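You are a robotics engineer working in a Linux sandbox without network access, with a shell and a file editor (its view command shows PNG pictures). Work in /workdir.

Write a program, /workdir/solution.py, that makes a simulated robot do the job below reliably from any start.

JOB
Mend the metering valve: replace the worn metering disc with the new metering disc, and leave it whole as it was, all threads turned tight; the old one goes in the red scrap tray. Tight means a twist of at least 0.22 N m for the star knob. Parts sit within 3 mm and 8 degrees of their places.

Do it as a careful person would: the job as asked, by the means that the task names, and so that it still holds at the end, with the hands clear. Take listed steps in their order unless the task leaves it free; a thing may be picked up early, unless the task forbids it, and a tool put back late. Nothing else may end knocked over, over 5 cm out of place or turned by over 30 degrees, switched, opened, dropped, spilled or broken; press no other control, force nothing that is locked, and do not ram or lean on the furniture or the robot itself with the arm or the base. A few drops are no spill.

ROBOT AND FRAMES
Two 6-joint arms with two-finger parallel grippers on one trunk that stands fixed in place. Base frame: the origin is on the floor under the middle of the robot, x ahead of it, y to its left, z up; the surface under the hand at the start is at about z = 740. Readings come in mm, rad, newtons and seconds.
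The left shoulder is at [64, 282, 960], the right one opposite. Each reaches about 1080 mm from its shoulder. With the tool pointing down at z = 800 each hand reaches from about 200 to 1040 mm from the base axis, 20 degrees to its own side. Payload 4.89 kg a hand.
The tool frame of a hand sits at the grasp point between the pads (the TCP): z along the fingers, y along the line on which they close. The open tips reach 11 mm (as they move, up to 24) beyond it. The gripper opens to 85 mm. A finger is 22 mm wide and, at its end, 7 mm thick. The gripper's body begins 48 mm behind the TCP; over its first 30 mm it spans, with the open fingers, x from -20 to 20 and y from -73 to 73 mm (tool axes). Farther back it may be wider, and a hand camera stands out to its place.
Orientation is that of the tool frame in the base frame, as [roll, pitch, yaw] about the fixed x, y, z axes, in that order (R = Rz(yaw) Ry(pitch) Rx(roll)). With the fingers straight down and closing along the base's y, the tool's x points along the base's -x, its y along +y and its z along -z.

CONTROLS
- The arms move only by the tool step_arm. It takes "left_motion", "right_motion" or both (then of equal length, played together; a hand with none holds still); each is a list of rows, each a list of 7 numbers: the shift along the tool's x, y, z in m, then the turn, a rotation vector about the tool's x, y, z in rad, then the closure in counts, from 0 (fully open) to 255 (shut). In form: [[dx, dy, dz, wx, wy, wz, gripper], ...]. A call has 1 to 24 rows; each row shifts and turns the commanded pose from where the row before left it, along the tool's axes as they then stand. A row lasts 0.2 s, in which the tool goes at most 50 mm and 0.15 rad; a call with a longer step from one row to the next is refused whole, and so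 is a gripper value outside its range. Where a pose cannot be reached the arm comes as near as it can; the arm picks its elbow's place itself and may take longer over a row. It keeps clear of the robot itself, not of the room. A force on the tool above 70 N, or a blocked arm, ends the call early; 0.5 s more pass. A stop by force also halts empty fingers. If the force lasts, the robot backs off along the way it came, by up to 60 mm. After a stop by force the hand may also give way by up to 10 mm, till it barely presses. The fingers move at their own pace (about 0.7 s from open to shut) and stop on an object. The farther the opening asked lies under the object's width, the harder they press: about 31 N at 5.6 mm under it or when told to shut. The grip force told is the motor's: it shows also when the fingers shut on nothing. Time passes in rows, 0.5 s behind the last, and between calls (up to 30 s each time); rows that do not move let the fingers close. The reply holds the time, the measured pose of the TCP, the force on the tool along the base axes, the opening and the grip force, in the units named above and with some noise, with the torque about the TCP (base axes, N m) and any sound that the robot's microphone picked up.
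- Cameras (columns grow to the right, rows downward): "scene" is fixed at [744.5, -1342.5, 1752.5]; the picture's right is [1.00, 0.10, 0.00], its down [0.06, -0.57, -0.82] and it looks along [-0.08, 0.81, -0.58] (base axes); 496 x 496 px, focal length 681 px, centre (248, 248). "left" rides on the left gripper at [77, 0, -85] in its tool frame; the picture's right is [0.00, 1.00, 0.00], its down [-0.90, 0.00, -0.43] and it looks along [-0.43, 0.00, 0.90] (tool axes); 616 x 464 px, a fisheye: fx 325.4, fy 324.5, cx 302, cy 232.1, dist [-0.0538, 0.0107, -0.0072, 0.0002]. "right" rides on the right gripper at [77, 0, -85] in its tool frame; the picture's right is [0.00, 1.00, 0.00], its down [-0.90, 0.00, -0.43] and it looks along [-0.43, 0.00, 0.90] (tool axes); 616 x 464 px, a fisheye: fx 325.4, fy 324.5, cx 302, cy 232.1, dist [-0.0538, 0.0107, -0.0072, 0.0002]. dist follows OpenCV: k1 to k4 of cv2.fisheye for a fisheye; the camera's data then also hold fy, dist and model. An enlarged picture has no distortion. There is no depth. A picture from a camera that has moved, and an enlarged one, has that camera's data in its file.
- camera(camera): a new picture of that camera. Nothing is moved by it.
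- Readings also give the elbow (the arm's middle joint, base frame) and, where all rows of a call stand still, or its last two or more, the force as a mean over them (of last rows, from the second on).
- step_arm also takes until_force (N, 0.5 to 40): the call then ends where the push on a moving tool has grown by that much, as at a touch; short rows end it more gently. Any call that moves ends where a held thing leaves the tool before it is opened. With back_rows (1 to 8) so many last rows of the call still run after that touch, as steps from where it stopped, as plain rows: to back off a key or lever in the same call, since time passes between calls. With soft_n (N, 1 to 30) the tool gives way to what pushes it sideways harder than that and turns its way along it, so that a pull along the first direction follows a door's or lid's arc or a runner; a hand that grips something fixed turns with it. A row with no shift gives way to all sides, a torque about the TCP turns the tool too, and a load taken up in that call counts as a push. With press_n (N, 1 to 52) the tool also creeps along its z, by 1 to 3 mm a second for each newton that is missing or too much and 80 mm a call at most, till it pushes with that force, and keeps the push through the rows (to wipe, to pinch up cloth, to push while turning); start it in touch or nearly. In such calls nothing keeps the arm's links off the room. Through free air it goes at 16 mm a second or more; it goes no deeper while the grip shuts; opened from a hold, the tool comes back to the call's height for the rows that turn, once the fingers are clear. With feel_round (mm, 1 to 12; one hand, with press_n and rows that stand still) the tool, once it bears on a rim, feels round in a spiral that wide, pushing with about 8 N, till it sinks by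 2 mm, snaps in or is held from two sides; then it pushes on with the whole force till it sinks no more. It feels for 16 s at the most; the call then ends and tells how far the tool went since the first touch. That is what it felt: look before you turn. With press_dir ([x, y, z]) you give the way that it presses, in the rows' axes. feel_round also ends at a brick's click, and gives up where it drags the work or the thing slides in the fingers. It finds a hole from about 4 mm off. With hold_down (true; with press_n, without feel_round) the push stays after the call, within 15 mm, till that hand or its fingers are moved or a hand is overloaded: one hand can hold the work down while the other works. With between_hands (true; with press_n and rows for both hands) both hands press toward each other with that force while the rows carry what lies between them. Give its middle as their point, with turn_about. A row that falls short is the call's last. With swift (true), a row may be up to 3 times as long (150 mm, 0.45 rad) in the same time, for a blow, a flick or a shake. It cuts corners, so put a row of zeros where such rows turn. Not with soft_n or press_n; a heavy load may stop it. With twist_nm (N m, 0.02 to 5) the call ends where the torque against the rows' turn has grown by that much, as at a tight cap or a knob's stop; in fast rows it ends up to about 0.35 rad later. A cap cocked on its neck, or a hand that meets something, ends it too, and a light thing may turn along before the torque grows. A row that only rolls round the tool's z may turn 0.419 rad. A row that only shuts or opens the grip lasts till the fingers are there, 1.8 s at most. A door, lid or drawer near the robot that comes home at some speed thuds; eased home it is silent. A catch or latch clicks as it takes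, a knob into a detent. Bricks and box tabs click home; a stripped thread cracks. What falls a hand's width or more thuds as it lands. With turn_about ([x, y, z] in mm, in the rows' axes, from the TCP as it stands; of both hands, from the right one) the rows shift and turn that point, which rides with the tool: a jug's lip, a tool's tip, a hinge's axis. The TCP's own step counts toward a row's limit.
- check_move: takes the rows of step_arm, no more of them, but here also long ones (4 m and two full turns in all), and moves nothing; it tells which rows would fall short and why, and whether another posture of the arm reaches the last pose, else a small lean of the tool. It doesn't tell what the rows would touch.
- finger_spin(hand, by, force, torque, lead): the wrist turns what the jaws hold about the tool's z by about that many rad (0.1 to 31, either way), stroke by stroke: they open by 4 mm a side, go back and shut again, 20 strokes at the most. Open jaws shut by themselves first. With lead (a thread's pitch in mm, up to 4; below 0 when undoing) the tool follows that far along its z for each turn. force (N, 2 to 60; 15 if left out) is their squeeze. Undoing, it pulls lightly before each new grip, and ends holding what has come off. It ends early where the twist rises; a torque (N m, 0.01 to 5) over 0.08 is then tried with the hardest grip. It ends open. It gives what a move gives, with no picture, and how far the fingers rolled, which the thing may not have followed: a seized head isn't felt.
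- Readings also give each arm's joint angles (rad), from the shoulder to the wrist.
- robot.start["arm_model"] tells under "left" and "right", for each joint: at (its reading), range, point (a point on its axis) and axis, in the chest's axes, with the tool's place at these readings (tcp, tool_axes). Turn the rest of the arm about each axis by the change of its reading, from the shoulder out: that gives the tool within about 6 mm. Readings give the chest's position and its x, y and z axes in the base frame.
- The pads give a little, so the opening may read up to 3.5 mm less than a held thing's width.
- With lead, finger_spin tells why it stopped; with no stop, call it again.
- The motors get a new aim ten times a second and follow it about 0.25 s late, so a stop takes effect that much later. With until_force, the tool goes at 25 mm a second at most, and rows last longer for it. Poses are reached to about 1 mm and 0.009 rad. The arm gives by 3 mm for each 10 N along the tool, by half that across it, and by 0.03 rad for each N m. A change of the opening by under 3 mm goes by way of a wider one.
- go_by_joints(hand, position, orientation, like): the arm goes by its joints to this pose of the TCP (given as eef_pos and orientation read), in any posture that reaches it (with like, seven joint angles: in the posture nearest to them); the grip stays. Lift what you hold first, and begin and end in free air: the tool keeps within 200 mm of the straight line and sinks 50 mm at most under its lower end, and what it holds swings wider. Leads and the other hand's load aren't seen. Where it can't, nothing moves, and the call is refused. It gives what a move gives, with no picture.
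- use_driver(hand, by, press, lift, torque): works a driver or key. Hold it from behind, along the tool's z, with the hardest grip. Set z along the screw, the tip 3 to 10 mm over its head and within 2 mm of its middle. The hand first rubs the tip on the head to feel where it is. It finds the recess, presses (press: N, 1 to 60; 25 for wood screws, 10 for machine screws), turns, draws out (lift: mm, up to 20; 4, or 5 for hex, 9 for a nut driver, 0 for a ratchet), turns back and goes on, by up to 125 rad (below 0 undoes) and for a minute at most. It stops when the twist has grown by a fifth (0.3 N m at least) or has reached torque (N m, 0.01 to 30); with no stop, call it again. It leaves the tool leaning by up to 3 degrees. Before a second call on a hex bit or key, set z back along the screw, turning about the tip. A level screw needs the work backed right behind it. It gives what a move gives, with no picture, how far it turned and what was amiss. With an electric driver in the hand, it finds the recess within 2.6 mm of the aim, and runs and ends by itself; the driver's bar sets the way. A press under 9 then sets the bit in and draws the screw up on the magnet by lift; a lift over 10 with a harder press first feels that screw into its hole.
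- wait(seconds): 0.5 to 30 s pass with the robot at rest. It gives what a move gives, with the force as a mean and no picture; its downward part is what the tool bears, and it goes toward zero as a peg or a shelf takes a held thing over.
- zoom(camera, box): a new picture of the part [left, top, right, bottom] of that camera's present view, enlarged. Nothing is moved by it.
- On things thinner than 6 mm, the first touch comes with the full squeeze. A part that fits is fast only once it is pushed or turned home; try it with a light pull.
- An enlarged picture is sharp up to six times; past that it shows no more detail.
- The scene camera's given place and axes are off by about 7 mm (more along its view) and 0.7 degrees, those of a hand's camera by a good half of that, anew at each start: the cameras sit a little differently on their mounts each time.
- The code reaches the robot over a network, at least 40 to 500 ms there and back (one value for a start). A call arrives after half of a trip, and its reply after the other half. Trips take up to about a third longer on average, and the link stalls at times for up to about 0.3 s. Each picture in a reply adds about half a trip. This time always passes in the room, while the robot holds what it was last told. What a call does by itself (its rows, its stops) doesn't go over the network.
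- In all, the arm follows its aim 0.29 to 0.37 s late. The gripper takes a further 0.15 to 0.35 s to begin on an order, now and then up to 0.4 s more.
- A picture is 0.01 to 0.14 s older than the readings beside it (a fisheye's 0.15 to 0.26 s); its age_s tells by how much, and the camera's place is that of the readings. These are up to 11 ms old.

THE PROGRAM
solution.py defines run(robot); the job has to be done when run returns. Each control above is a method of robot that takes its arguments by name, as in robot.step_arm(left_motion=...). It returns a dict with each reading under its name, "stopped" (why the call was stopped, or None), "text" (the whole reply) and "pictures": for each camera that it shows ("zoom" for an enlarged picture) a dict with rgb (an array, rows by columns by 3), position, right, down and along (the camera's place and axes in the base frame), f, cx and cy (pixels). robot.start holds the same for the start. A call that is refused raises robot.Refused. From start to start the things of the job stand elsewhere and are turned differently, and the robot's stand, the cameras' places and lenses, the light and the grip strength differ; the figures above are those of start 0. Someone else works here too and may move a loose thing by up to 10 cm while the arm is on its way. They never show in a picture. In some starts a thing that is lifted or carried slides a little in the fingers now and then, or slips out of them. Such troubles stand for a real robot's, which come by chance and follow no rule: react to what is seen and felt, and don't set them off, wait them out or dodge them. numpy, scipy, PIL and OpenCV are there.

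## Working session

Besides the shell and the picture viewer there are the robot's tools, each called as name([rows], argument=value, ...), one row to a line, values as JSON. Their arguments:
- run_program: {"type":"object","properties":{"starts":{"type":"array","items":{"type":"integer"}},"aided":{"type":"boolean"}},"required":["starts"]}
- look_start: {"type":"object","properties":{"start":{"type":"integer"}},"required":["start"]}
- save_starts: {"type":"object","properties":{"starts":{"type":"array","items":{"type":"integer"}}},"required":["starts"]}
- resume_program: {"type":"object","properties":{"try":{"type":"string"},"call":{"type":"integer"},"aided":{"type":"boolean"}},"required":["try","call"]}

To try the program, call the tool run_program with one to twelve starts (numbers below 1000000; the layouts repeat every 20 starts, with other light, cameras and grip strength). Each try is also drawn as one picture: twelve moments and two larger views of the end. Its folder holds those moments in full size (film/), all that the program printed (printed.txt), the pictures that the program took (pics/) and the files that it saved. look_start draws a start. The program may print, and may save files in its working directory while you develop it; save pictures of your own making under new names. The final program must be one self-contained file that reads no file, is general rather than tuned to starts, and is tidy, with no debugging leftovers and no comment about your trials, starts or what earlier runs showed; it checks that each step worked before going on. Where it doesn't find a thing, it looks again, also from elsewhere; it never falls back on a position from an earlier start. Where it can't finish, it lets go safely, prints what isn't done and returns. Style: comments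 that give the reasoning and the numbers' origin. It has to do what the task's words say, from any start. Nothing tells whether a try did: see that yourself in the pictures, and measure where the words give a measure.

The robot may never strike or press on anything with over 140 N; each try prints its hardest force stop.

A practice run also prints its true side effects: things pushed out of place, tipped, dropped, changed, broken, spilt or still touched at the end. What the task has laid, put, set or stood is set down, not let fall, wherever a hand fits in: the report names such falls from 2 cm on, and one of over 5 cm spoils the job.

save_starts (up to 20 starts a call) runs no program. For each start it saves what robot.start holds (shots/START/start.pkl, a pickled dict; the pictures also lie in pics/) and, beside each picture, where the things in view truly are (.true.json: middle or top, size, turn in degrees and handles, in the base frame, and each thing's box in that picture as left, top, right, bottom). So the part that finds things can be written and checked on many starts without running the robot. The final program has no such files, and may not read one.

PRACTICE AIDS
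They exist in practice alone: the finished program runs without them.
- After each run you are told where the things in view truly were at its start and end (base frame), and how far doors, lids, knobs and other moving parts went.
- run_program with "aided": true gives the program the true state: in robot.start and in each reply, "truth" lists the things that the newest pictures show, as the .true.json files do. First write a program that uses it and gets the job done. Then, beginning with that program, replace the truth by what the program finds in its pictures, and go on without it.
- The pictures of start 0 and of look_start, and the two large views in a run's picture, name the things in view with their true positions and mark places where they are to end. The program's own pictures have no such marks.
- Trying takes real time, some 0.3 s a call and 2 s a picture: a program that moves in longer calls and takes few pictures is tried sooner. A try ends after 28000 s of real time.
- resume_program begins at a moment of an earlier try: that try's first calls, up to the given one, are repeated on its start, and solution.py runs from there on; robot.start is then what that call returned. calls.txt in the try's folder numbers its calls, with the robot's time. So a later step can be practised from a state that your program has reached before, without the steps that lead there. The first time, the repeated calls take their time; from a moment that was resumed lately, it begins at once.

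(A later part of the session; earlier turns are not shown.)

```bash
cd /workdir && ls -la . dev && cat dev/p1_shapes.py
```

```text
.:
total 64
drwxr-xr-x  9 agent agent 4096 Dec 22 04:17 .
drwxr-xr-x 22 root  root  4096 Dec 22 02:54 ..
drwxr-xr-x  2 agent agent 4096 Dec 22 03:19 __pycache__
drwxr-xr-x  2 agent agent 4096 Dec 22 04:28 dev
-rw-r--r--  1 agent agent 2039 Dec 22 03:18 ex.py
-rw-r--r--  1 agent agent 2906 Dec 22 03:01 lib0.py
-rw-r--r--  1 agent agent 2117 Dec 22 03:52 meas.py
-rw-r--r--  1 agent agent  511 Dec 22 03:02 mont.py
-rw-r--r--  1 agent agent 1299 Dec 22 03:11 ortho_scene.py
drwxr-xr-x  2 agent agent 4096 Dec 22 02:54 pics
-rw-r--r--  1 agent agent  526 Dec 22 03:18 pm.py
drwxr-xr-x 31 agent agent 4096 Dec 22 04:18 runs
drwxr-xr-x 22 agent agent 4096 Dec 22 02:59 shots
-rw-r--r--  1 agent agent 1763 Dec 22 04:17 solution.py
drwxr-xr-x  3 agent agent 4096 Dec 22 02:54 start0
drwxr-xr-x  2 agent agent 4096 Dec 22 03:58 tmp

dev:
total 64
drwxr-xr-x 2 agent agent  4096 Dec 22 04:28 .
drwxr-xr-x 9 agent agent  4096 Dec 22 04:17 ..
-rw-r--r-- 1 agent agent  6713 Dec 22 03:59 dims.py
-rw-r--r-- 1 agent agent  6098 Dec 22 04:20 dims2.py
-rw-r--r-- 1 agent agent  1711 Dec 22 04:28 harness.py
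-rw-r--r-- 1 agent agent 12355 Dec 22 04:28 p1_shapes.py
-rw-r--r-- 1 agent agent 13870 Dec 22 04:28 p2_vision.py
-rw-r--r-- 1 agent agent  1648 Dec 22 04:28 t_cal.py
"""Replace the worn metering disc of a metering valve and close the valve again.

Each thing is known by its shape and found by laying its edges over a hand camera's pictures.
Each step is one loop: look where the part is, stop if it is where it belongs, else grip it and
take it there. So a part that was moved, slid in the fingers or fell is simply found anew.
Lengths are in mm and angles in rad; a pose is a 4x4 matrix, in the base frame unless said.
"""
import functools
import itertools
from collections import namedtuple

import cv2
import numpy as np
from numpy.linalg import inv, norm
from scipy import ndimage
from scipy.optimize import least_squares
from scipy.spatial import ConvexHull
from scipy.spatial.transform import Rotation

UP = np.array([0.0, 0.0, 1.0])
DEG = np.pi / 180
TURN = 2 * np.pi


class Mishap(Exception):
    """A step went wrong in a way that a new look and a new attempt may mend."""


class OutOfReach(Mishap):
    """This arm has no clear way to the pose that is needed."""


class Unfinished(Exception):
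    """The job cannot go on."""


# ---------------------------------------------------------------------------------------- poses

def pose(position=(0, 0, 0), turn=(0, 0, 0)):
    frame = np.eye(4)
    frame[:3, :3] = Rotation.from_rotvec(turn).as_matrix()
    frame[:3, 3] = position
    return frame


FLIP = pose(turn=(0, np.pi, 0))  # the tool with its fingers down, closing along y


def standing(position, yaw):
    return pose(position, UP * yaw)


def fingers_down(position, yaw, lean=0.0):
    """A tool pose; a lean above zero tips the fingers away from the hand camera's side."""
    return standing(position, yaw) @ FLIP @ pose(turn=(0, -lean, 0))


def placed(frame, points):
    return np.asarray(points, float) @ frame[:3, :3].T + frame[:3, 3]


def raised(frame, by):
    return pose(UP * by) @ frame


def turn_of(frame):
    return Rotation.from_matrix(frame[:3, :3]).as_rotvec()


def yaw_of(frame):
    return np.arctan2(frame[1, 0], frame[0, 0])


def tilt_of(frame):
    return np.arccos(np.clip(frame[2, 2], -1, 1))


def wrapped(angle, period=TURN):
    return (angle + period / 2) % period - period / 2


def swing_and_yaw(tool):
    """A tool's attitude as a turn about the vertical, followed by a swing out of it."""
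    swing = np.cross(tool[:3, 2], UP) / np.sinc(tilt_of(tool @ FLIP) / np.pi)
    return swing, yaw_of(pose(turn=-swing) @ tool @ FLIP)


def span(half, step):
    return step * np.arange(-round(half / step), round(half / step) + 1)


def grid(*axes):
    return np.stack(np.meshgrid(*axes, indexing='ij'), -1).reshape(-1, len(axes)).astype(float)


# --------------------------------------------------------------------------------------- shapes

def ring(radius, z, centre=(0, 0), count=None):
    """A level circle as rows of point and direction."""
    count = count or int(np.clip(2 * radius, 8, 48))
    angle = np.arange(count) * TURN / count
    cos, sin, zero = np.cos(angle), np.sin(angle), np.zeros(count)
    return np.column_stack([centre[0] + radius * cos, centre[1] + radius * sin, zero + z,
                            -sin, cos, zero])


def line(start, end, spacing):
    """A straight edge as rows of point and direction."""
    way = np.subtract(end, start)
    count = max(2, round(norm(way) / spacing))
    points = start + np.outer((np.arange(count) + 0.5) / count, way)
    return np.hstack([points, np.tile(way / norm(way), (count, 1))])


def outline(corners, spacing):
    corners = np.asarray(corners, float)
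    return np.vstack([line(a, b, spacing) for a, b in zip(corners, np.roll(corners, 1, 0))])


def oblong(xs, ys, z):
    return [(xs[0], ys[0], z), (xs[1], ys[0], z), (xs[1], ys[1], z), (xs[0], ys[1], z)]


class Solid:
    """A convex body: its faces' planes, and points on its skin at about the given spacing."""

    def __init__(self, corners, spacing=5):
        corners = np.asarray(corners, float)
        self.planes = np.unique(ConvexHull(corners).equations.round(6), axis=0)
        low, high = corners.min(0), corners.max(0)
        points = grid(*[np.linspace(a, b, int((b - a) / spacing) + 2) for a, b in zip(low, high)])
        gap = self.gap(points)
        self.skin = np.vstack([corners, points[(gap < 0.01) & (gap > -spacing / 2)]])
        self.middle, self.radius = (low + high) / 2, norm(high - low) / 2

    def gap(self, points):
        """Distance of the points (a little less off an edge); below zero inside."""
        return (points @ self.planes[:, :3].T + self.planes[:, 3]).max(-1)

    def hides(self, points, eye):
        """Whether it stands between eye and points; shrunk by 0.2 so its own edges show."""
        near = points @ self.planes[:, :3].T + self.planes[:, 3] + 0.2
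        far = self.planes[:, :3] @ eye + self.planes[:, 3] + 0.2
        crossing = near / np.where(near == far, 1e-9, near - far)
        enters = np.where(near > far, crossing, 0).max(1)
        leaves = np.where(near <= far, crossing, 1).min(1)
        return np.maximum(enters, 0) < np.minimum(leaves, 1)


def block(xs, ys, zs, spacing=5):
    return Solid(grid(xs, ys, zs), spacing)


def turned(profile, centre=(0, 0)):
    """A round body from the (radius, z) corners of its profile."""
    return Solid(np.vstack([ring(radius, z, centre)[:, :3] for radius, z in profile]))


# Colours as ratios, so that the light's strength drops out. The blue has b/r 1.5 to 3, the brown
# g/b about 1.7, the red r/g 1.6 and more; a camera's cast changes these by about a twentieth.
def blue(r, g, b):
    return b > 1.35 * r


def brown(r, g, b):
    return (g > 1.2 * b) & (r > g)


def red(r, g, b):
    return (r > 1.4 * g) & (g < 1.3 * b)


def colourless(r, g, b):
    return np.maximum(r, b) < 1.3 * np.minimum(r, b) + 8


# Where to grip: the point between the pads, the width there, how far the tips pass that point,
# and the step in which the pads' line may be turned about the part's axis.
Grip = namedtuple('Grip', 'centre width depth step')


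class Thing:
    """A shape in its own frame: the origin under its axis, z up.

    rings: edges that stay the same as it spins; marks: the others, which repeat after period;
    shade: +1 or -1 if it is lighter or darker than the table; seat: its height in the valve.
    """

    def __init__(self, name, solids, rings=(), marks=(), period=TURN, colour=colourless, shade=0,
                 grips=(), seat=None):
        self.name, self.solids, self.period = name, solids, period
        self.colour, self.shade, self.grips, self.seat = colour, shade, grips, seat
        self.rings = np.vstack([np.empty((0, 6)), *rings])
        self.edges = np.vstack([self.rings, *marks])
        self.skin = np.vstack([solid.skin for solid in solids])
        self.core = solids[0].middle + 0.75 * (solids[0].skin - solids[0].middle)
        self.height = self.skin[:, 2].max()
        self.middle = UP * self.height / 2
        self.radius = norm(self.skin[:, :2], axis=1).max()


# All sizes below were measured on enlarged pictures from several sides, to about 0.3 mm.
# The valve's x axis points from the stud to the guide pin, away from its label.
STUD_TOP = 95
PITCH = 1.25       # of the stud's M8 thread
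THREAD_START = 84.5  # height of the knob's foot where it meets the thread: six turns over its seat

VALVE = Thing(
    'valve',
    [block((-60, 65), (-74.5, 74.5), (0, 10), 10), turned([(42, 10), (42, 50)]),
     turned([(5, 50), (4, STUD_TOP)]), turned([(3, 10), (3, 66)], (50, 0)),
     block((-8, 8), (-70, -40), (10, 36))],
    rings=[ring(41.2, 52), ring(32, 52), ring(3, STUD_TOP)],
    marks=[outline(oblong((-59.5, 64.3), (-74, 74), 10), 5),
           outline(oblong((-58.2, -46), (-50, 50), 10), 4), ring(2, 66, (50, 0)),
           *[ring(4.6, 11, screw) for screw in grid((-47.7, 53.3), (-63, 63))]],
    colour=blue)

COVER_PLATE = [(42, 0.5), (42, 6), (41.2, 6.8)]
COVER_BOSS = [(22, 6.8), (22, 24), (21, 25)]
PRONGS = [(-8.8, -3.9), (3.9, 8.8)]
COVER = Thing(
    'valve cover',
    [turned(COVER_PLATE), turned(COVER_BOSS), turned([(7, 6.8), (7, 20)], (-32, 0)),
     *[block((41, 57), ys, (0, 6.8)) for ys in PRONGS]],
    rings=[*[ring(*corner) for corner in COVER_PLATE + COVER_BOSS], ring(5.3, 25), ring(5.3, 0.5)],
    marks=[ring(7, 20, (-32, 0), 20),
           *[outline(oblong((42, 57), ys, z), 2.5) for ys in PRONGS for z in (0, 6.8)]],
    colour=blue, seat=52,
    grips=[Grip((0, 0, 16), 44, 7, 15 * DEG), Grip((50, 0, 3.4), 17.6, 3, np.pi)])


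def star(z):
    """The knob's six points and the six notches between them."""
    return np.where(np.arange(12)[:, None] % 2, ring(20.1, z, count=12),
                    ring(16.1, z, count=12))[:, :3]


KNOB = Thing(
    'star knob',
    [turned([(17.4, 7), (17.4, 21)]), turned([(13, 0), (13, 7)]),
     *[Solid(np.vstack([star(z)[[k - 1, k, (k + 1) % 12]] for z in (7, 21)]))
       for k in range(1, 12, 2)]],
    rings=[ring(4.4, 21, count=12), ring(4.4, 0, count=12), ring(13, 0)],
    marks=[outline(star(21), 2), outline(star(7), 2)],
    period=60 * DEG, shade=-1, seat=77, grips=[Grip((0, 0, 14), 38, 10, 15 * DEG)])

DISC_FLANGE = [(29.2, 0), (30, 0.8), (30, 13.2), (29.2, 14)]
DISC_HUB = [(14, 14), (14, 31), (13, 32)]


def disc(name, **looks):
    return Thing(
        name, [turned(DISC_FLANGE), turned(DISC_HUB)],
        rings=[*[ring(*corner) for corner in DISC_FLANGE + DISC_HUB], ring(5.3, 32), ring(5.3, 0)],
        marks=[ring(3.5, 14.3, pocket[:2]) for pocket in ring(22.2, 0, count=8)],
        period=45 * DEG, seat=36,
        grips=[Grip((0, 0, 23), 28, 7, 15 * DEG), Grip((0, 0, 7), 60, 5, 15 * DEG)], **looks)


NEW = disc('new metering disc', shade=1)
WORN = disc('worn metering disc', colour=brown)

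TRAY_FLOOR = 4
TRAY_INSIDE = np.array([52, 62])  # half of the inner width and length
TRAY = Thing(
    'scrap tray',
    [block((-55, 55), (-65, 65), (0, TRAY_FLOOR), 10),
     *[block((52 * side, 54.5 * side), (-64, 64), (0, 22), 10) for side in (-1, 1)],
     *[block((-54, 54), (62 * side, 64.5 * side), (0, 22), 10) for side in (-1, 1)]],
    marks=[outline(oblong((-52, 52), (-62, 62), 22), 6),
           outline(oblong((-54.5, 54.5), (-64.5, 64.5), 22), 6)],
    period=np.pi, colour=red)


def on_board(corners):
    """From (height on the board, sideways, 0) to the leaflet's frame: it leans back by 30 deg."""
    return placed(pose((0, 0, 4), (0, -60 * DEG, 0)), corners)


# Only an obstacle: an A3 board on a stand, found by its rim, its grid and its one dark square.
LEAFLET = Thing(
    'leaflet',
    [Solid(np.vstack([on_board(oblong((0, 300), (-210, 210), 0)),
                      oblong((0, 190), (-210, 210), 0)]), 30)],
    marks=[outline(on_board(oblong(heights, sides, 0)), 12) for heights, sides in [
        ((0, 300), (-210, 210)), ((139, 268), (-200, 200)), ((8, 268), (-67, 67)),
        ((14, 117), (-196, -73))]],
    colour=None)


def tip_reach(opening):
    """How far the finger tips stand beyond the TCP: they swing on links of 57 mm."""
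    return 24 - 57 + np.sqrt(57 ** 2 - ((opening - 12) / 2) ** 2)


@functools.lru_cache(None)
def gripper(opening):
    """Pads, finger links and body in the tool frame, with a little to spare behind the pads."""
    tip, half = tip_reach(opening), opening / 2
    solids = [block((-38, 38), (-45, 45), (-240, -62), 20)]
    for side in (-1, 1):
        def level(x, inner, outer, z):
            return oblong((-x, x), (side * inner, side * outer), z)
        solids += [
            Solid(level(11, half, half + 7.5, tip) + level(11, half, half + 17, tip - 38), 4),
            Solid(level(15, half, half + 27, tip - 36) + level(20, 10, half + 33, -78), 10)]
    return Thing('gripper', solids)


# The hand camera and the box opposite it; they take room but hide nothing.
FITTINGS = np.vstack([block((40, 105), (-28, 28), (-130, -62), 15).skin,
                      block((-85, -38), (-35, 35), (-160, -75), 15).skin])


def gap_to(scene, points):
    """Least distance from the points to the things of a scene (thing -> pose), up to 100."""
    least = 100.0
    for thing, frame in scene.items():
        local = placed(inv(frame), points)
        for solid in thing.solids:
            near = local[norm(local - solid.middle, axis=1) < solid.radius + max(least, 0)]
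            if len(near):
                least = min(least, solid.gap(near).min())
    return least
```

```bash
cd /workdir && cat dev/p2_vision.py
```

```text
# --------------------------------------------------------------------------------------- seeing

DIRECTIONS = 12  # an edge is only matched with one that runs the same way within about 20 degrees


def camera_pose(picture):
    frame = pose(picture['position'])
    frame[:3, :3] = np.column_stack([picture['right'], picture['down'], picture['along']])
    return frame


def project(picture, camera, points):
    """Pixels of points, for a fisheye picture or an enlarged one."""
    x, y, z = np.moveaxis(placed(inv(camera), points), -1, 0)
    if picture.get('model') == 'fisheye':
        off_axis = np.hypot(x, y) + 1e-9
        angle = np.minimum(np.arctan2(off_axis, z), 1.4)  # the polynomial folds back beyond
        scale = angle * np.polyval([*picture['dist'][::-1], 1], angle ** 2) / off_axis
    else:
        scale = 1 / np.maximum(z, 1)
    return np.stack([picture['cx'] + picture['f'] * scale * x,
                     picture['cy'] + picture.get('fy', picture['f']) * scale * y], -1)


def find_edges(rgb):
    """Edge points to a fraction of a pixel, and the angles of their normals."""
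    # The square root evens out contrast between light and shade.
    image = cv2.GaussianBlur(np.sqrt(rgb.astype(np.float32) + 10), (0, 0), 1.0)
    dx, dy = cv2.Sobel(image, -1, 1, 0, scale=1 / 8), cv2.Sobel(image, -1, 0, 1, scale=1 / 8)
    xx, yy, xy = (dx * dx).sum(2), (dy * dy).sum(2), (dx * dy).sum(2)
    angle = np.arctan2(2 * xy, xx - yy) / 2
    strength = np.sqrt((xx + yy + np.hypot(xx - yy, 2 * xy)) / 2)
    row, column = np.indices(strength.shape, np.float32)
    cos, sin = np.cos(angle), np.sin(angle)
    ahead = cv2.remap(strength, column + cos, row + sin, cv2.INTER_LINEAR)
    behind = cv2.remap(strength, column - cos, row - sin, cv2.INTER_LINEAR)
    # Soft shadows stay under 0.2 and real outlines over 0.4; grain may ask for more.
    peak = (strength > ahead) & (strength >= behind)
    peak &= strength > max(0.28, 4 * np.median(strength))
    shift = (behind - ahead)[peak] / (ahead + behind - 2 * strength)[peak] / 2
    points = np.column_stack([column[peak] + shift * cos[peak], row[peak] + shift * sin[peak]])
    return points, angle[peak]


class View:
    """A hand camera's picture, with a table of the nearest edge for each pixel and direction."""

    def __init__(self, picture, hand):
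        self.picture, self.hand = picture, hand
        self.rgb = np.asarray(picture['rgb'])
        self.size = np.array(self.rgb.shape[1::-1])
        self.fingers = {gripper(round(hand.opening)): hand.pose}
        self.edges, angles = find_edges(self.rgb)
        self.nearest = np.full((DIRECTIONS, *self.rgb.shape), -1e3, np.float32)[..., :2]
        for direction, table in enumerate(self.nearest):
            alike = abs(wrapped(angles - direction * np.pi / DIRECTIONS, np.pi)) < 20 * DEG
            if alike.any():
                row, column = self.cells(self.edges[alike])
                table[row, column] = self.edges[alike]
                table[:] = table[tuple(ndimage.distance_transform_edt(
                    table[..., 0] < -999, return_distances=False, return_indices=True))]

    @property
    def camera(self):
        return camera_pose(self.picture) @ self.hand.mount

    def pixels(self, points):
        return project(self.picture, self.camera, points)

    def cells(self, pixels):
        column, row = np.moveaxis(np.clip(pixels.round().astype(int), 0, self.size - 1), -1, 0)
        return row, column

    def inside(self, pixels):
        return ((pixels > 3) & (pixels < self.size - 4)).all(-1)

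    def colours(self, points):
        """Red, green and blue where the points appear."""
        return self.rgb[self.cells(self.pixels(points))].T.astype(np.float32)

    def shows(self, points, scene):
        """Which points lie in the picture with neither the fingers nor the scene in the way."""
        seen = self.inside(self.pixels(points))
        for thing, frame in {**scene, **self.fingers}.items():
            local, eye = placed(inv(frame), points), placed(inv(frame), self.camera[:3, 3])
            for solid in thing.solids:
                seen[seen] = ~solid.hides(local[seen], eye)
        return seen

    def seen_edges(self, edges, frame, scene):
        return edges[self.shows(placed(frame, edges[:, :3]), scene)]

    def match(self, edges, frame, shifts=0.0):
        """For each edge point: the nearest like edge, its distance in mm, and the normal in mm
        per pixel."""
        points = placed(frame, edges[:, :3]) + shifts
        pixels = self.pixels(points)
        along = self.pixels(points + edges[:, 3:] @ frame[:3, :3].T) - pixels
        angle = np.arctan2(along[..., 0], -along[..., 1])
        direction = (angle * DIRECTIONS / np.pi).round().astype(int) % DIRECTIONS
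        found = self.nearest[(direction, *self.cells(pixels))]
        scale = norm(points - self.camera[:3, 3], axis=-1) / self.picture['f']
        # The first pixel is free: edge points are a pixel apart.
        miss = np.where(self.inside(pixels), np.maximum(norm(found - pixels, axis=-1) - 1, 0), 1e3)
        return found, miss * scale, np.stack([np.cos(angle), np.sin(angle)], -1) * scale[..., None]


def sweep(thing, frames, shifts, views, blur, edges=None):
    """Each frame at the shift where its edges fit best, best first. blur: the miss forgiven."""
    edges = thing.edges if edges is None else edges
    results = []
    for frame in frames:
        score = np.zeros(len(shifts))
        for view in views:
            seen = view.seen_edges(edges, frame, {thing: frame})
            seen = seen[::len(seen) // 150 + 1]
            miss = view.match(seen, frame, shifts[:, None])[1]
            score += np.exp(-(miss / blur) ** 2).sum(1) / (len(seen) + 5)
        results.append((score.max(), pose(shifts[score.argmax()]) @ frame))
    return [frame for _, frame in sorted(results, key=lambda result: -result[0])]


# How far a fit may stray from its start, along and about the thing's own x, y and z.
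ON_TABLE = np.array([10, 10, 0.3, 0.003, 0.003, 0.3])
ON_STUD = np.array([0.7, 0.7, 5, 0.02, 0.02, 0.3])
FREE = np.array([10, 10, 10, 0.2, 0.2, 0.3])


def refine(thing, start, views, others, slack, widths=(3, 2, 1.5, 1, 0.7, 0.5, 0.5)):
    """Pull the thing's edges onto those of the views, matching ever more narrowly."""
    def frame_at(change):
        return start @ pose(change[:3], change[3:])

    def errors(change):
        return np.concatenate([
            ((view.pixels(placed(frame_at(change), edges[:, :3])) - found) * normals).sum(1)
            for view, edges, found, normals in pairs])

    change = np.zeros(6)
    for width in widths:
        frame, pairs = frame_at(change), []
        for view in views:
            edges = view.seen_edges(thing.edges, frame, {**others, thing: frame})
            found, miss, normals = view.match(edges, frame)
            pairs.append((view, edges[miss < width], found[miss < width], normals[miss < width]))
        slope = np.column_stack([(errors(change + nudge) - errors(change)) / 1e-4
                                 for nudge in 1e-4 * np.eye(6)])
        for _ in range(4):
            error = errors(change)
            weighted = slope.T / (1 + (2.5 * error / width) ** 2)
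            change -= np.linalg.solve(weighted @ slope + np.diag(1 / slack ** 2),
                                      weighted @ error + change / slack ** 2)
    return frame_at(change)


def agreement(thing, frame, views, others):
    """0 to 1: the share of the thing's visible edges that the views show, less if its colour is
    wrong or hardly anything of it can be seen."""
    shares = []
    for view in views:
        edges = view.seen_edges(thing.edges, frame, {**others, thing: frame})
        share = (view.match(edges, frame)[1] < 0.8).sum() / max(len(edges), len(thing.edges) / 5)
        core = placed(frame, thing.core)
        core = core[view.shows(core, others)]
        if thing.colour and len(core) > 10:
            share *= min(1, 2.5 * thing.colour(*view.colours(core)).mean())
        shares.append(share)
    return np.mean(shares)


def best_fit(thing, frames, views, others, slack):
    """The best of these starts after refining, as (agreement, pose)."""
    fits = [refine(thing, frame, views, others, slack) for frame in frames]
    return max(((agreement(thing, fit, views, others), fit) for fit in fits), key=lambda f: f[0])


def spins(thing, frame, step):
    return [frame @ pose(turn=UP * angle) for angle in np.arange(0, thing.period - 1e-6, step)]


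def fit_standing(thing, foot, view, others, reach=24):
    """The thing standing upright at the height of foot and within reach of it."""
    step = 4 / thing.radius  # moves the outermost edge by 4 mm
    frames = sweep(thing, spins(thing, pose(foot), 2 * step),
                   grid(span(reach, 4), span(reach, 4), [0]), [view], 4)
    frames = [frame @ pose(turn=UP * angle) for frame in frames[:4] for angle in span(step, step / 2)]
    frames = sweep(thing, frames, grid(span(4, 1), span(4, 1), [0]), [view], 1.5)
    return best_fit(thing, frames[:3], [view], others, ON_TABLE)


def fit_on_stud(part, valve, view, others):
    """The part anywhere between its seat and the stud's top."""
    heights = np.arange(-2, STUD_TOP - part.seat, 1.5)
    frames = sweep(part, spins(part, raised(valve, part.seat), 2 / part.radius),
                   grid([0], [0], heights), [view], 1.5)
    return best_fit(part, frames[:4], [view], others, ON_STUD)


def fit_lying(part, foot, views, others):
    """The part in any attitude within 35 mm of foot, on the table or on top of the valve."""
    # Places for its middle: those around which all views show its colour.
    places = foot + grid(span(35, 5), span(35, 5), np.arange(8, 110, 6))
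    likeness = np.prod([ndimage.gaussian_filter(
        colour_mask(part, *view.rgb.transpose(2, 0, 1).astype(np.float32), view.size.max() // 2),
        0.35 * part.radius * view.picture['f'] / norm(foot - view.camera[:3, 3]),
    )[view.cells(view.pixels(places))] + 0.05 for view in views], 0)
    places = places[np.argsort(-likeness)[:250]]
    # First the axis, from the round edges (for the knob: a circle between points and notches).
    rings = np.vstack([part.rings, *([ring(18, 7), ring(18, 21)] if part is KNOB else [])])
    frames = [standing(places[0], yaw) @ pose(turn=(0, tilt, 0)) @ pose(-part.middle)
              for tilt in np.linspace(0, np.pi, 13)
              for yaw in np.linspace(0, TURN, 1 + round(23 * np.sin(tilt)), endpoint=False)]
    frames = sweep(part, frames, places - places[0], views, 3.5, rings)
    near = grid(*[span(3, 1.5)] * 3)
    frames = [sweep(part, spins(part, refine(part, frame, views, others, FREE, (5, 4, 3)),
                                4 / part.radius), near, views, 2)[0] for frame in frames[:12]]
    return best_fit(part, frames, views, others, FREE)


def fit_held(part, expected, tool, view, others):
    """The part in the fingers, where it may have slid between the pads and turned about them."""
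    tips = tool @ pose((0, 0, 15))
    frames = [tips @ pose(turn=(0, angle, 0)) @ inv(tips) @ expected for angle in span(0.3, 0.06)]
    slides = grid(span(7.5, 1.5), span(1, 1), np.arange(-4.5, 15, 1.5)) @ tool[:3, :3].T
    frames = [frame @ pose(turn=UP * angle) for frame in sweep(part, frames, slides, [view], 2)[:3]
              for angle in span(min(part.period / 2, 0.5), 2 / part.radius)]
    frames = sweep(part, frames, grid(*[span(2, 1)] * 3), [view], 1.2)
    return best_fit(part, [expected, *frames[:4]], [view], others, FREE * 0.3)


def colour_mask(thing, r, g, b, window):
    """1 where pixels may belong to the thing. Black and white are told from the grey table by
    their brightness against the median over a window well wider than the thing."""
    mask = thing.colour(r, g, b)
    if thing.shade:
        ground = cv2.medianBlur(g.astype(np.uint8), min(window, 254) | 1) + 1.0
        mask &= g > 1.1 * ground if thing.shade > 0 else g < 0.7 * ground
    return mask.astype(np.float32)


def likely_spots(thing, view, table, lookalikes):
    """Places on the table where the view has a patch of the thing's colour and size, as
    (how full the patch is, place). Things that look alike are left out."""
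    cell, axis = 4, span(560, 4)
    centre = placed(view.camera, (0, 0, 150))
    places = grid(centre[0] + axis, centre[1] + axis, [table + 5])
    colours = view.colours(places + UP * 10).reshape(3, len(axis), -1)
    mask = colour_mask(thing, *colours, 160 // cell)
    mask *= view.shows(places, lookalikes).reshape(mask.shape)
    fullness = ndimage.gaussian_filter(mask, 0.5 * thing.radius / cell)
    peaks = fullness == ndimage.maximum_filter(fullness, int(2 * thing.radius / cell))
    peaks = np.flatnonzero(peaks & (fullness > 0.25))
    return [(fullness.flat[k], places[k] - UP * 5) for k in peaks]


def calibrate(views, fits):
    """The camera's offset on its mount, and the valve's pose, that make single fits agree.

    Each fit says where the valve appears in one view. The offset (some 4 mm and 0.4 degrees)
    turns with the hand and the valve does not, which tells the two apart. Also gives the
    remaining error in pixels.
    """
    points = VALVE.edges[::8, :3]
    seen = [view.pixels(placed(fit, points)) for view, fit in zip(views, fits)]
    first = standing(fits[0][:3, 3], yaw_of(fits[0]))

    def unpack(x):
        return pose(x[:3], x[3:6] / 100), first @ standing(x[6:9], x[9] / 100)

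    def errors(x):
        mount, valve = unpack(x)
        return np.concatenate([
            project(view.picture, camera_pose(view.picture) @ mount, placed(valve, points)) - pixels
            for view, pixels in zip(views, seen)]).ravel()

    result = least_squares(errors, np.zeros(10))
    return (*unpack(result.x), np.sqrt(np.mean(result.fun ** 2)))
```

```bash
cd /workdir && cat dev/harness.py dev/t_cal.py && cat lib0.py
```

```text
import sys,pickle,time,types; sys.path.insert(0,'/workdir')
src=open('/workdir/dev/p1_shapes.py').read()+open('/workdir/dev/p2_vision.py').read()
exec(compile(src,'prog','exec'))
class FH:
    def __init__(s): s.mount=np.eye(4)
def mk(p,h,w=None):
    h.pose=pose(p['tcp']); h.pose[:3,:3]=p['R']; h.opening=p.get('w',85) if w is None else w
    return View(p,h)
def tpose(t,dy=0): return standing([*t['centre'][:2],t['foot_top_z'][0]],np.radians(t['yaw']+dy))
def draw(view,scene,only=None,size=None,fingers=False):
    im=view.rgb.copy()
    for th,fr in scene.items():
        if only and th not in only: continue
        e=view.seen_edges(th.edges,fr,scene); miss=view.match(e,fr)[1]
        for (u,v),m in zip(view.pixels(placed(fr,e[:,:3])),miss): cv2.circle(im,(int(u*16),int(v*16)),22,(0,255,0) if m<0.8 else (255,0,255),-1,cv2.LINE_AA,4)
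    if fingers:
        for th,fr in view.fingers.items():
            for so in th.solids[1:]: cv2.polylines(im,[cv2.convexHull(view.pixels(placed(fr,so.skin)).clip(-2000,2000).astype(np.int32))],True,(255,255,0),1)
    return im
def sheet(ims,cols,size,out='/workdir/tmp/a.png',labels=None):
    W=np.zeros((size*((len(ims)+cols-1)//cols),size*cols,3),np.uint8)
    for j,im in enumerate(ims):
        s=size/max(im.shape[:2]); im=cv2.resize(im,None,fx=s,fy=s,interpolation=cv2.INTER_AREA)
        if labels: cv2.putText(im,str(labels[j]),(4,16),0,0.5,(255,255,0),1,cv2.LINE_AA)
        W[j//cols*size:j//cols*size+im.shape[0],j%cols*size:j%cols*size+im.shape[1]]=im
    cv2.imwrite(out,W[...,::-1])
def err(T,G,per=TURN): return np.r_[T[:3,3]-G[:3,3],tilt_of(T)/DEG,wrapped(yaw_of(T)-yaw_of(G),per)/DEG].round(2)
np.set_printoptions(suppress=True,linewidth=200)
from harness import *
ims=[];mounts={}
for s in (0,2,4,6,9,10,14,18):
    P=pickle.load(open(f'runs/013_start{s}/pics.pkl','rb')); T=P['disc']['truth']; h=FH(); t0=time.time()
    V=tpose(T['star knob'],90); V[2,3]=740
    views=[mk(P[k],h) for k in ('az','bz','cz','dz')]
    guess=pose((4,-3,0))@V@pose(turn=(0,0,0.02)); fits=[];ag=[]
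    for v in views:
        oth={COVER:raised(guess,52),KNOB:raised(guess,77)}
        fr=sweep(VALVE,[guess@pose(turn=UP*a) for a in span(.04,.04)],grid(span(14,2),span(14,2),span(8,4)),[v],2.5)
        fr=sweep(VALVE,[fr[0]@pose(turn=UP*a) for a in span(.02,.01)],grid(span(2,.7),span(2,.7),span(4,1.3)),[v],1)
        a,f=best_fit(VALVE,fr[:2],[v],{COVER:raised(fr[0],52),KNOB:raised(fr[0],77)},FREE*[1,1,1,.05,.05,1]); fits.append(f); ag.append(round(a,2))
    h.mount,valve,rms=calibrate(views,fits); mounts[s]=(h.mount,valve)
    sc={VALVE:valve,COVER:raised(valve,52),KNOB:raised(valve,77)}
    print(s,np.array(ag),'rms',rms.round(2),h.mount[:3,3].round(1),(turn_of(h.mount)/DEG).round(2),'valve',err(valve,V),round(time.time()-t0,1))
    out=[]
    for part in (COVER,KNOB):
        a,f=fit_on_stud(part,valve,views[3],{k:v for k,v in sc.items() if k is not part}); out+=[round(a,2),err(f,sc[part],part.period)]
    for k in ('discz','disc2z'):
        D=tpose(T['new metering disc']); v=mk(P[k],h); a,f=fit_standing(NEW,np.r_[D[:2,3]+[9,-7],valve[2,3]],v,sc); out+=[round(a,2),err(f,D,NEW.period)]
    print('    ',*out,round(time.time()-t0,1))
    if s in(9,18): ims+=[draw(views[1],sc,fingers=True),draw(views[3],sc),draw(v,{NEW:f})]
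pickle.dump(mounts,open('tmp/mounts.pkl','wb'))
sheet(ims,3,616)
import numpy as np, pickle, cv2
from scipy.spatial.transform import Rotation as Rot

def down(yaw=0.0, lean=0.0):
    """Fingers down; yaw about the vertical, lean tips the fingers toward the tool's -x (forward)."""
    return Rot.from_euler('z', yaw).as_matrix() @ np.diag([-1., 1, -1]) @ Rot.from_euler('y', -lean).as_matrix()

class Hand:
    def __init__(s, robot, side):
        s.robot, s.side, s.grip = robot, side, 0
        s.take(robot.start)
        s.n = 0
    def take(s, r):
        s.r = r
        s.p = np.array(r[s.side + '_eef_pos'], float)
        s.R = Rot.from_euler('xyz', r[s.side + '_orientation']).as_matrix()
        s.f = np.array(r[s.side + '_ft_force']); s.tq = np.array(r[s.side + '_wrist_torque'])
        s.w = r[s.side + '_grip_width']
        return r
    def rows(s, p, R, step=45., turn=0.14, grip=None):
        g = s.grip if grip is None else grip
        rv = Rot.from_matrix(s.R.T @ R).as_rotvec()
        d = np.asarray(p, float) - s.p
        n = max(1, int(np.ceil(max(np.linalg.norm(d) / step, np.linalg.norm(rv) / turn))))
        out = []
        for i in range(n):
            Ri = s.R @ Rot.from_rotvec(rv * i / n).as_matrix()
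            out.append([*(Ri.T @ d / n / 1000), *(rv / n), g])
        return [[float(x) for x in r] for r in out]
    def step(s, rows, **k):
        return s.take(s.robot.step_arm(**{s.side + '_motion': rows}, **k))
    def go(s, p, R=None, step=45., turn=0.14, still=1, **k):
        R = s.R if R is None else R
        rows = s.rows(p, R, step, turn) + [[0.] * 6 + [s.grip]] * still
        for i in range(0, len(rows), 24):
            r = s.step(rows[i:i + 24], **k)
            if r['stopped']:
                print('stopped', r['stopped']); break
        return r
    def jaw(s, g):
        s.grip = g
        return s.step([[0.] * 6 + [g]] * 2)
    def say(s, tag=''):
        print(tag, 't', s.r['t'], 'p', s.p, 'rpy', s.r[s.side + '_orientation'], 'f', s.f, 'tq', s.tq, 'w', s.w, 'gf', s.r[s.side + '_gripper_force'], 'stop', s.r['stopped'])

def project(pic, P):
    P = np.atleast_2d(np.asarray(P, float)) - pic['position']
    x, y, z = P @ pic['right'], P @ pic['down'], P @ pic['along']
    if pic.get('model') == 'fisheye':
        r = np.hypot(x, y) + 1e-12
        t = np.arctan2(r, z); k = pic['dist']
        td = t * (1 + k[0] * t**2 + k[1] * t**4 + k[2] * t**6 + k[3] * t**8)
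        return np.stack([pic['cx'] + pic['f'] * td * x / r, pic['cy'] + pic['fy'] * td * y / r], -1)
    return np.stack([pic['cx'] + pic['f'] * x / z, pic['cy'] + pic.get('fy', pic['f']) * y / z], -1)

def zoom_at(robot, cam, pic, P, half):
    u, v = project(pic, P)[0]
    return robot.zoom(camera=cam, box=[int(u - half), int(v - half), int(u + half), int(v + half)])['pictures']['zoom']

def truth(r):
    t = r.get('truth')
    if isinstance(t, dict): t = t.get('things', t)
    return {x['name']: x for x in t} if t else {}
```

```bash
cd /workdir && time python dev/t_cal.py; cat solution.py ex.py
```

```text
0 [1.   0.99 1.   0.93] rms 0.19 [ 0.1 -0.8  3.2] [ 0.02 -0.13  0.29] valve [-0.03 -1.34  0.26  0.   -0.1 ] 1.9
     0.98 [ 0.03  0.26 -1.18  0.07 -0.27] 0.99 [-0.16  0.08 -0.49  0.09  0.26] 0.99 [-0.85 -1.03  0.22  0.02 -0.85] 0.94 [-1.08 -1.12  0.2   0.02 -0.93] 3.4
2 [1.   0.99 0.99 0.89] rms 0.41 [ 1.8 -2.2  2.3] [-0.1  -0.06  0.37] valve [ 0.8  -0.86 -0.3   0.   -0.22] 1.8
     0.96 [-0.02  0.46 -1.56  0.24 -0.06] 0.99 [-0.2   0.22 -0.76  0.29  0.23] 0.98 [ 0.   -0.6  -0.32  0.03  0.8 ] 0.98 [ 0.14 -0.72 -0.32  0.03 -1.51] 3.1
4 [0.97 0.82 0.97 0.91] rms 0.54 [-1.9  0.6 -0.5] [-0.26  0.04  0.14] valve [ 0.8  -1.48  0.48  0.    0.33] 1.6
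     0.95 [ 0.23  0.43  0.2   0.54 -0.23] 0.96 [0.04 0.36 0.38 0.33 0.12] 0.95 [ 1.1  -0.61  0.48  0.02  2.06] 0.98 [0.81 0.14 0.49 0.03 2.01] 2.9
6 [1.   0.93 0.96 0.99] rms 0.17 [ 2.2  0.8 -2.8] [-0.06  0.02  0.  ] valve [-0.37  0.26 -0.22  0.    0.26] 1.7
     0.97 [ 0.04  0.04 -0.34  0.19 -0.1 ] 0.98 [-0.01  0.05 -0.57  0.08  0.36] 0.98 [-0.49 -0.33 -0.28  0.02 -0.95] 0.98 [-0.73 -0.47 -0.25  0.03  1.45] 3.1
9 [1.   0.93 0.98 0.88] rms 0.34 [ 2.7 -7.8 -4.8] [ 0.08  0.14 -0.05] valve [ 0.72 -1.11 -1.35  0.    0.25] 1.8
     0.97 [ 0.14  0.06 -0.62  0.45 -0.37] 0.99 [-0.12 -0.09 -0.11  0.34  0.19] 0.98 [-0.25 -0.94 -1.36  0.04 -1.44] 0.0 [-19.   -34.    -1.35   0.   -11.64] 3.2
10 [1.   0.91 0.99 0.89] rms 0.32 [-2.9 -3.8  2.1] [0.21 0.15 0.01] valve [ 0.23 -0.1  -0.22  0.   -0.15] 1.7
     0.97 [ 0.19  0.45 -0.37  0.22  0.  ] 0.98 [-0.01  0.23  0.31  0.45  0.01] 0.96 [ 0.86  0.97 -0.22  0.03  1.38] 0.91 [ 0.78  1.22 -0.14  0.03  1.53] 3.0
14 [1.   1.   0.97 0.91] rms 0.27 [-0.7 -1.4 -6.7] [-0.04  0.48 -0.59] valve [0.31 0.84 0.28 0.   0.78] 1.6
     0.99 [ 0.15  0.12 -0.74  0.27 -0.41] 0.98 [-0.04  0.11 -0.03  0.19 -0.54] 1.0 [1.07 0.62 0.27 0.03 2.4 ] 0.96 [0.89 0.53 0.26 0.02 2.44] 2.9
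18 [1.   0.99 0.97 0.91] rms 0.24 [-2.  -6.2  2.8] [ 0.16 -0.11 -0.13] valve [-0.51  0.41 -0.85  0.   -0.13] 1.5
     0.93 [ 0.11  0.04 -1.47  0.34 -0.02] 1.0 [ 0.05 -0.01 -1.38  0.22 -0.45] 0.97 [-0.31  0.37 -0.88  0.03 -1.01] 0.95 [-0.3   0.65 -0.9   0.03  1.3 ] 2.7
import sys; sys.path.insert(0, "/workdir")
from lib0 import *
def run(robot):
    T = truth(robot.start)
    k = T['star knob']; V = np.array([*k['centre'][:2], 790.]); u = np.radians(k['yaw'] + 90)
    side = 'right' if u > 0.3 or int(robot.start['left_eef_pos'][0]) % 2 else 'left'
    H = Hand(robot, side); O = Hand(robot, 'left' if side == 'right' else 'right')
    O.go([420, 560 if side == 'right' else -560, 1100])
    pics = {}
    def view(tag, P, yaw, lean, dist, size=None):
        R = down(yaw, lean)
        p = np.array(P) - R @ np.array([-0.43, 0, 0.903]) * dist - R @ np.array([77, 0, -85.])
        H.go([H.p[0], H.p[1], max(H.p[2], 900)]); H.go([p[0], p[1], max(p[2], 900)], R); H.go(p, R, still=2)
        r = robot.camera(camera=side); pic = r['pictures'][side]; T.update(truth(r))
        for t, q in [(tag, pic)] + ([(tag + 'z', zoom_at(robot, side, pic, P, 325 * size / dist))] if size else []):
            q['tcp'] = H.p.copy(); q['R'] = H.R.copy(); q['w'] = H.w; q['truth'] = dict(T); q['joints'] = H.r[side + '_joint angles']; pics[t] = q
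        if np.linalg.norm(H.p - p) > 4: print(tag, 'short', np.round(H.p - p))
    e = np.array([np.cos(u), np.sin(u), 0])
    view('over', V - 60 * e - [0, 0, 50], u, -0.44, 440)
    view('front', V + 100 * e, u, 0.2, 400)
    view('a', V, u, -0.4, 300, 95)
    view('b', V, u + 1.4, 0.15, 200, 95)
    view('c', V, u - 1.4, 0.15, 200, 95)
    view('d', V, u, 0, 200, 95)
    view('e', V + [0, 0, 30], u, 0.55, 190, 50)
    d = np.array(T['new metering disc']['centre'])
    view('disc', d, u, 0, 190, 60)
    view('disc2', d, u + 0.5, 0, 150, 45)
    view('tray', np.array(T['red scrap tray']['centre']), u, 0, 240, 110)
    pickle.dump(pics, open('pics.pkl', 'wb'))
    print(side, H.r['t'])
from lib0 import *
class Ex:
    def __init__(s, robot, grip=0):
        s.robot = robot; s.H = Hand(robot, 'left'); s.H.grip = grip; s.pics = {}
    def snap(s, tag, P=None, half=100, keep=True):
        H = s.H
        r = s.robot.camera(camera='left'); pic = r['pictures']['left']
        T = truth(r)
        print(tag, {k[:4]: (v.get('centre'), v.get('yaw'), v.get('tilt'), v.get('foot_top_z')) for k, v in T.items() if 'knob' in k or 'cover' in k or 'disc' in k})
        pic['tcp'] = H.p.copy(); pic['R'] = H.R.copy(); s.pics[tag] = pic
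        if P is not None:
            z = zoom_at(s.robot, 'left', pic, P, half); z['tcp'] = H.p.copy(); z['R'] = H.R.copy(); s.pics[tag + 'z'] = z
        pickle.dump(s.pics, open('pics.pkl', 'wb'))
        return T
    def view(s, tag, V, yaw, lean, dist=200, half=110):
        H = s.H
        R = down(yaw, lean)
        p = np.array(V) - R @ np.array([-0.43, 0, 0.903]) * dist - R @ np.array([77, 0, -85.])
        H.go([H.p[0], H.p[1], max(H.p[2], 900)]); H.go([p[0], p[1], max(p[2], 900)], R);  H.go(p, R, still=2)
        return s.snap(tag, V, half)
    def setdown(s, xy, z, yaw=0, g=60):
        H = s.H
        H.go([xy[0], xy[1], H.p[2]], down(yaw)); H.go([xy[0], xy[1], z + 6], down(yaw), still=2)
        H.step([[0, 0, 0.001, 0, 0, 0, 255]] * 14, until_force=3); H.say('down')
        H.jaw(g); H.go(H.p + [0, 0, 60])
    def pick(s, xy, z, yaw, g=60):
        H = s.H; H.grip = g
        H.go([H.p[0], H.p[1], 900]); H.go([*xy, 900], down(yaw)); H.go([*xy, z + 30], down(yaw)); H.go([*xy, z], down(yaw), step=10, still=2); H.say('pre')
        H.jaw(255); H.say('grip'); H.go(H.p + [0, 0, 10], step=3); H.go([*xy, 900])
    def insert(s, xy, z0, z1, yaw, f=5):
        H = s.H
        H.go([*xy, 900], down(yaw)); H.go([*xy, z0], down(yaw), still=2); H.say('above')
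        while H.p[2] > z1:
            r = H.step([[0, 0, 0.002, 0, 0, 0, 255]] * 5 + [[0.] * 6 + [255]] * 2, until_force=f); H.say('ins')
            if r['stopped']: print(r['stopped'], r['text'][-300:]); break
real	0m25.043s
user	0m23.010s
sys	0m2.034s
```

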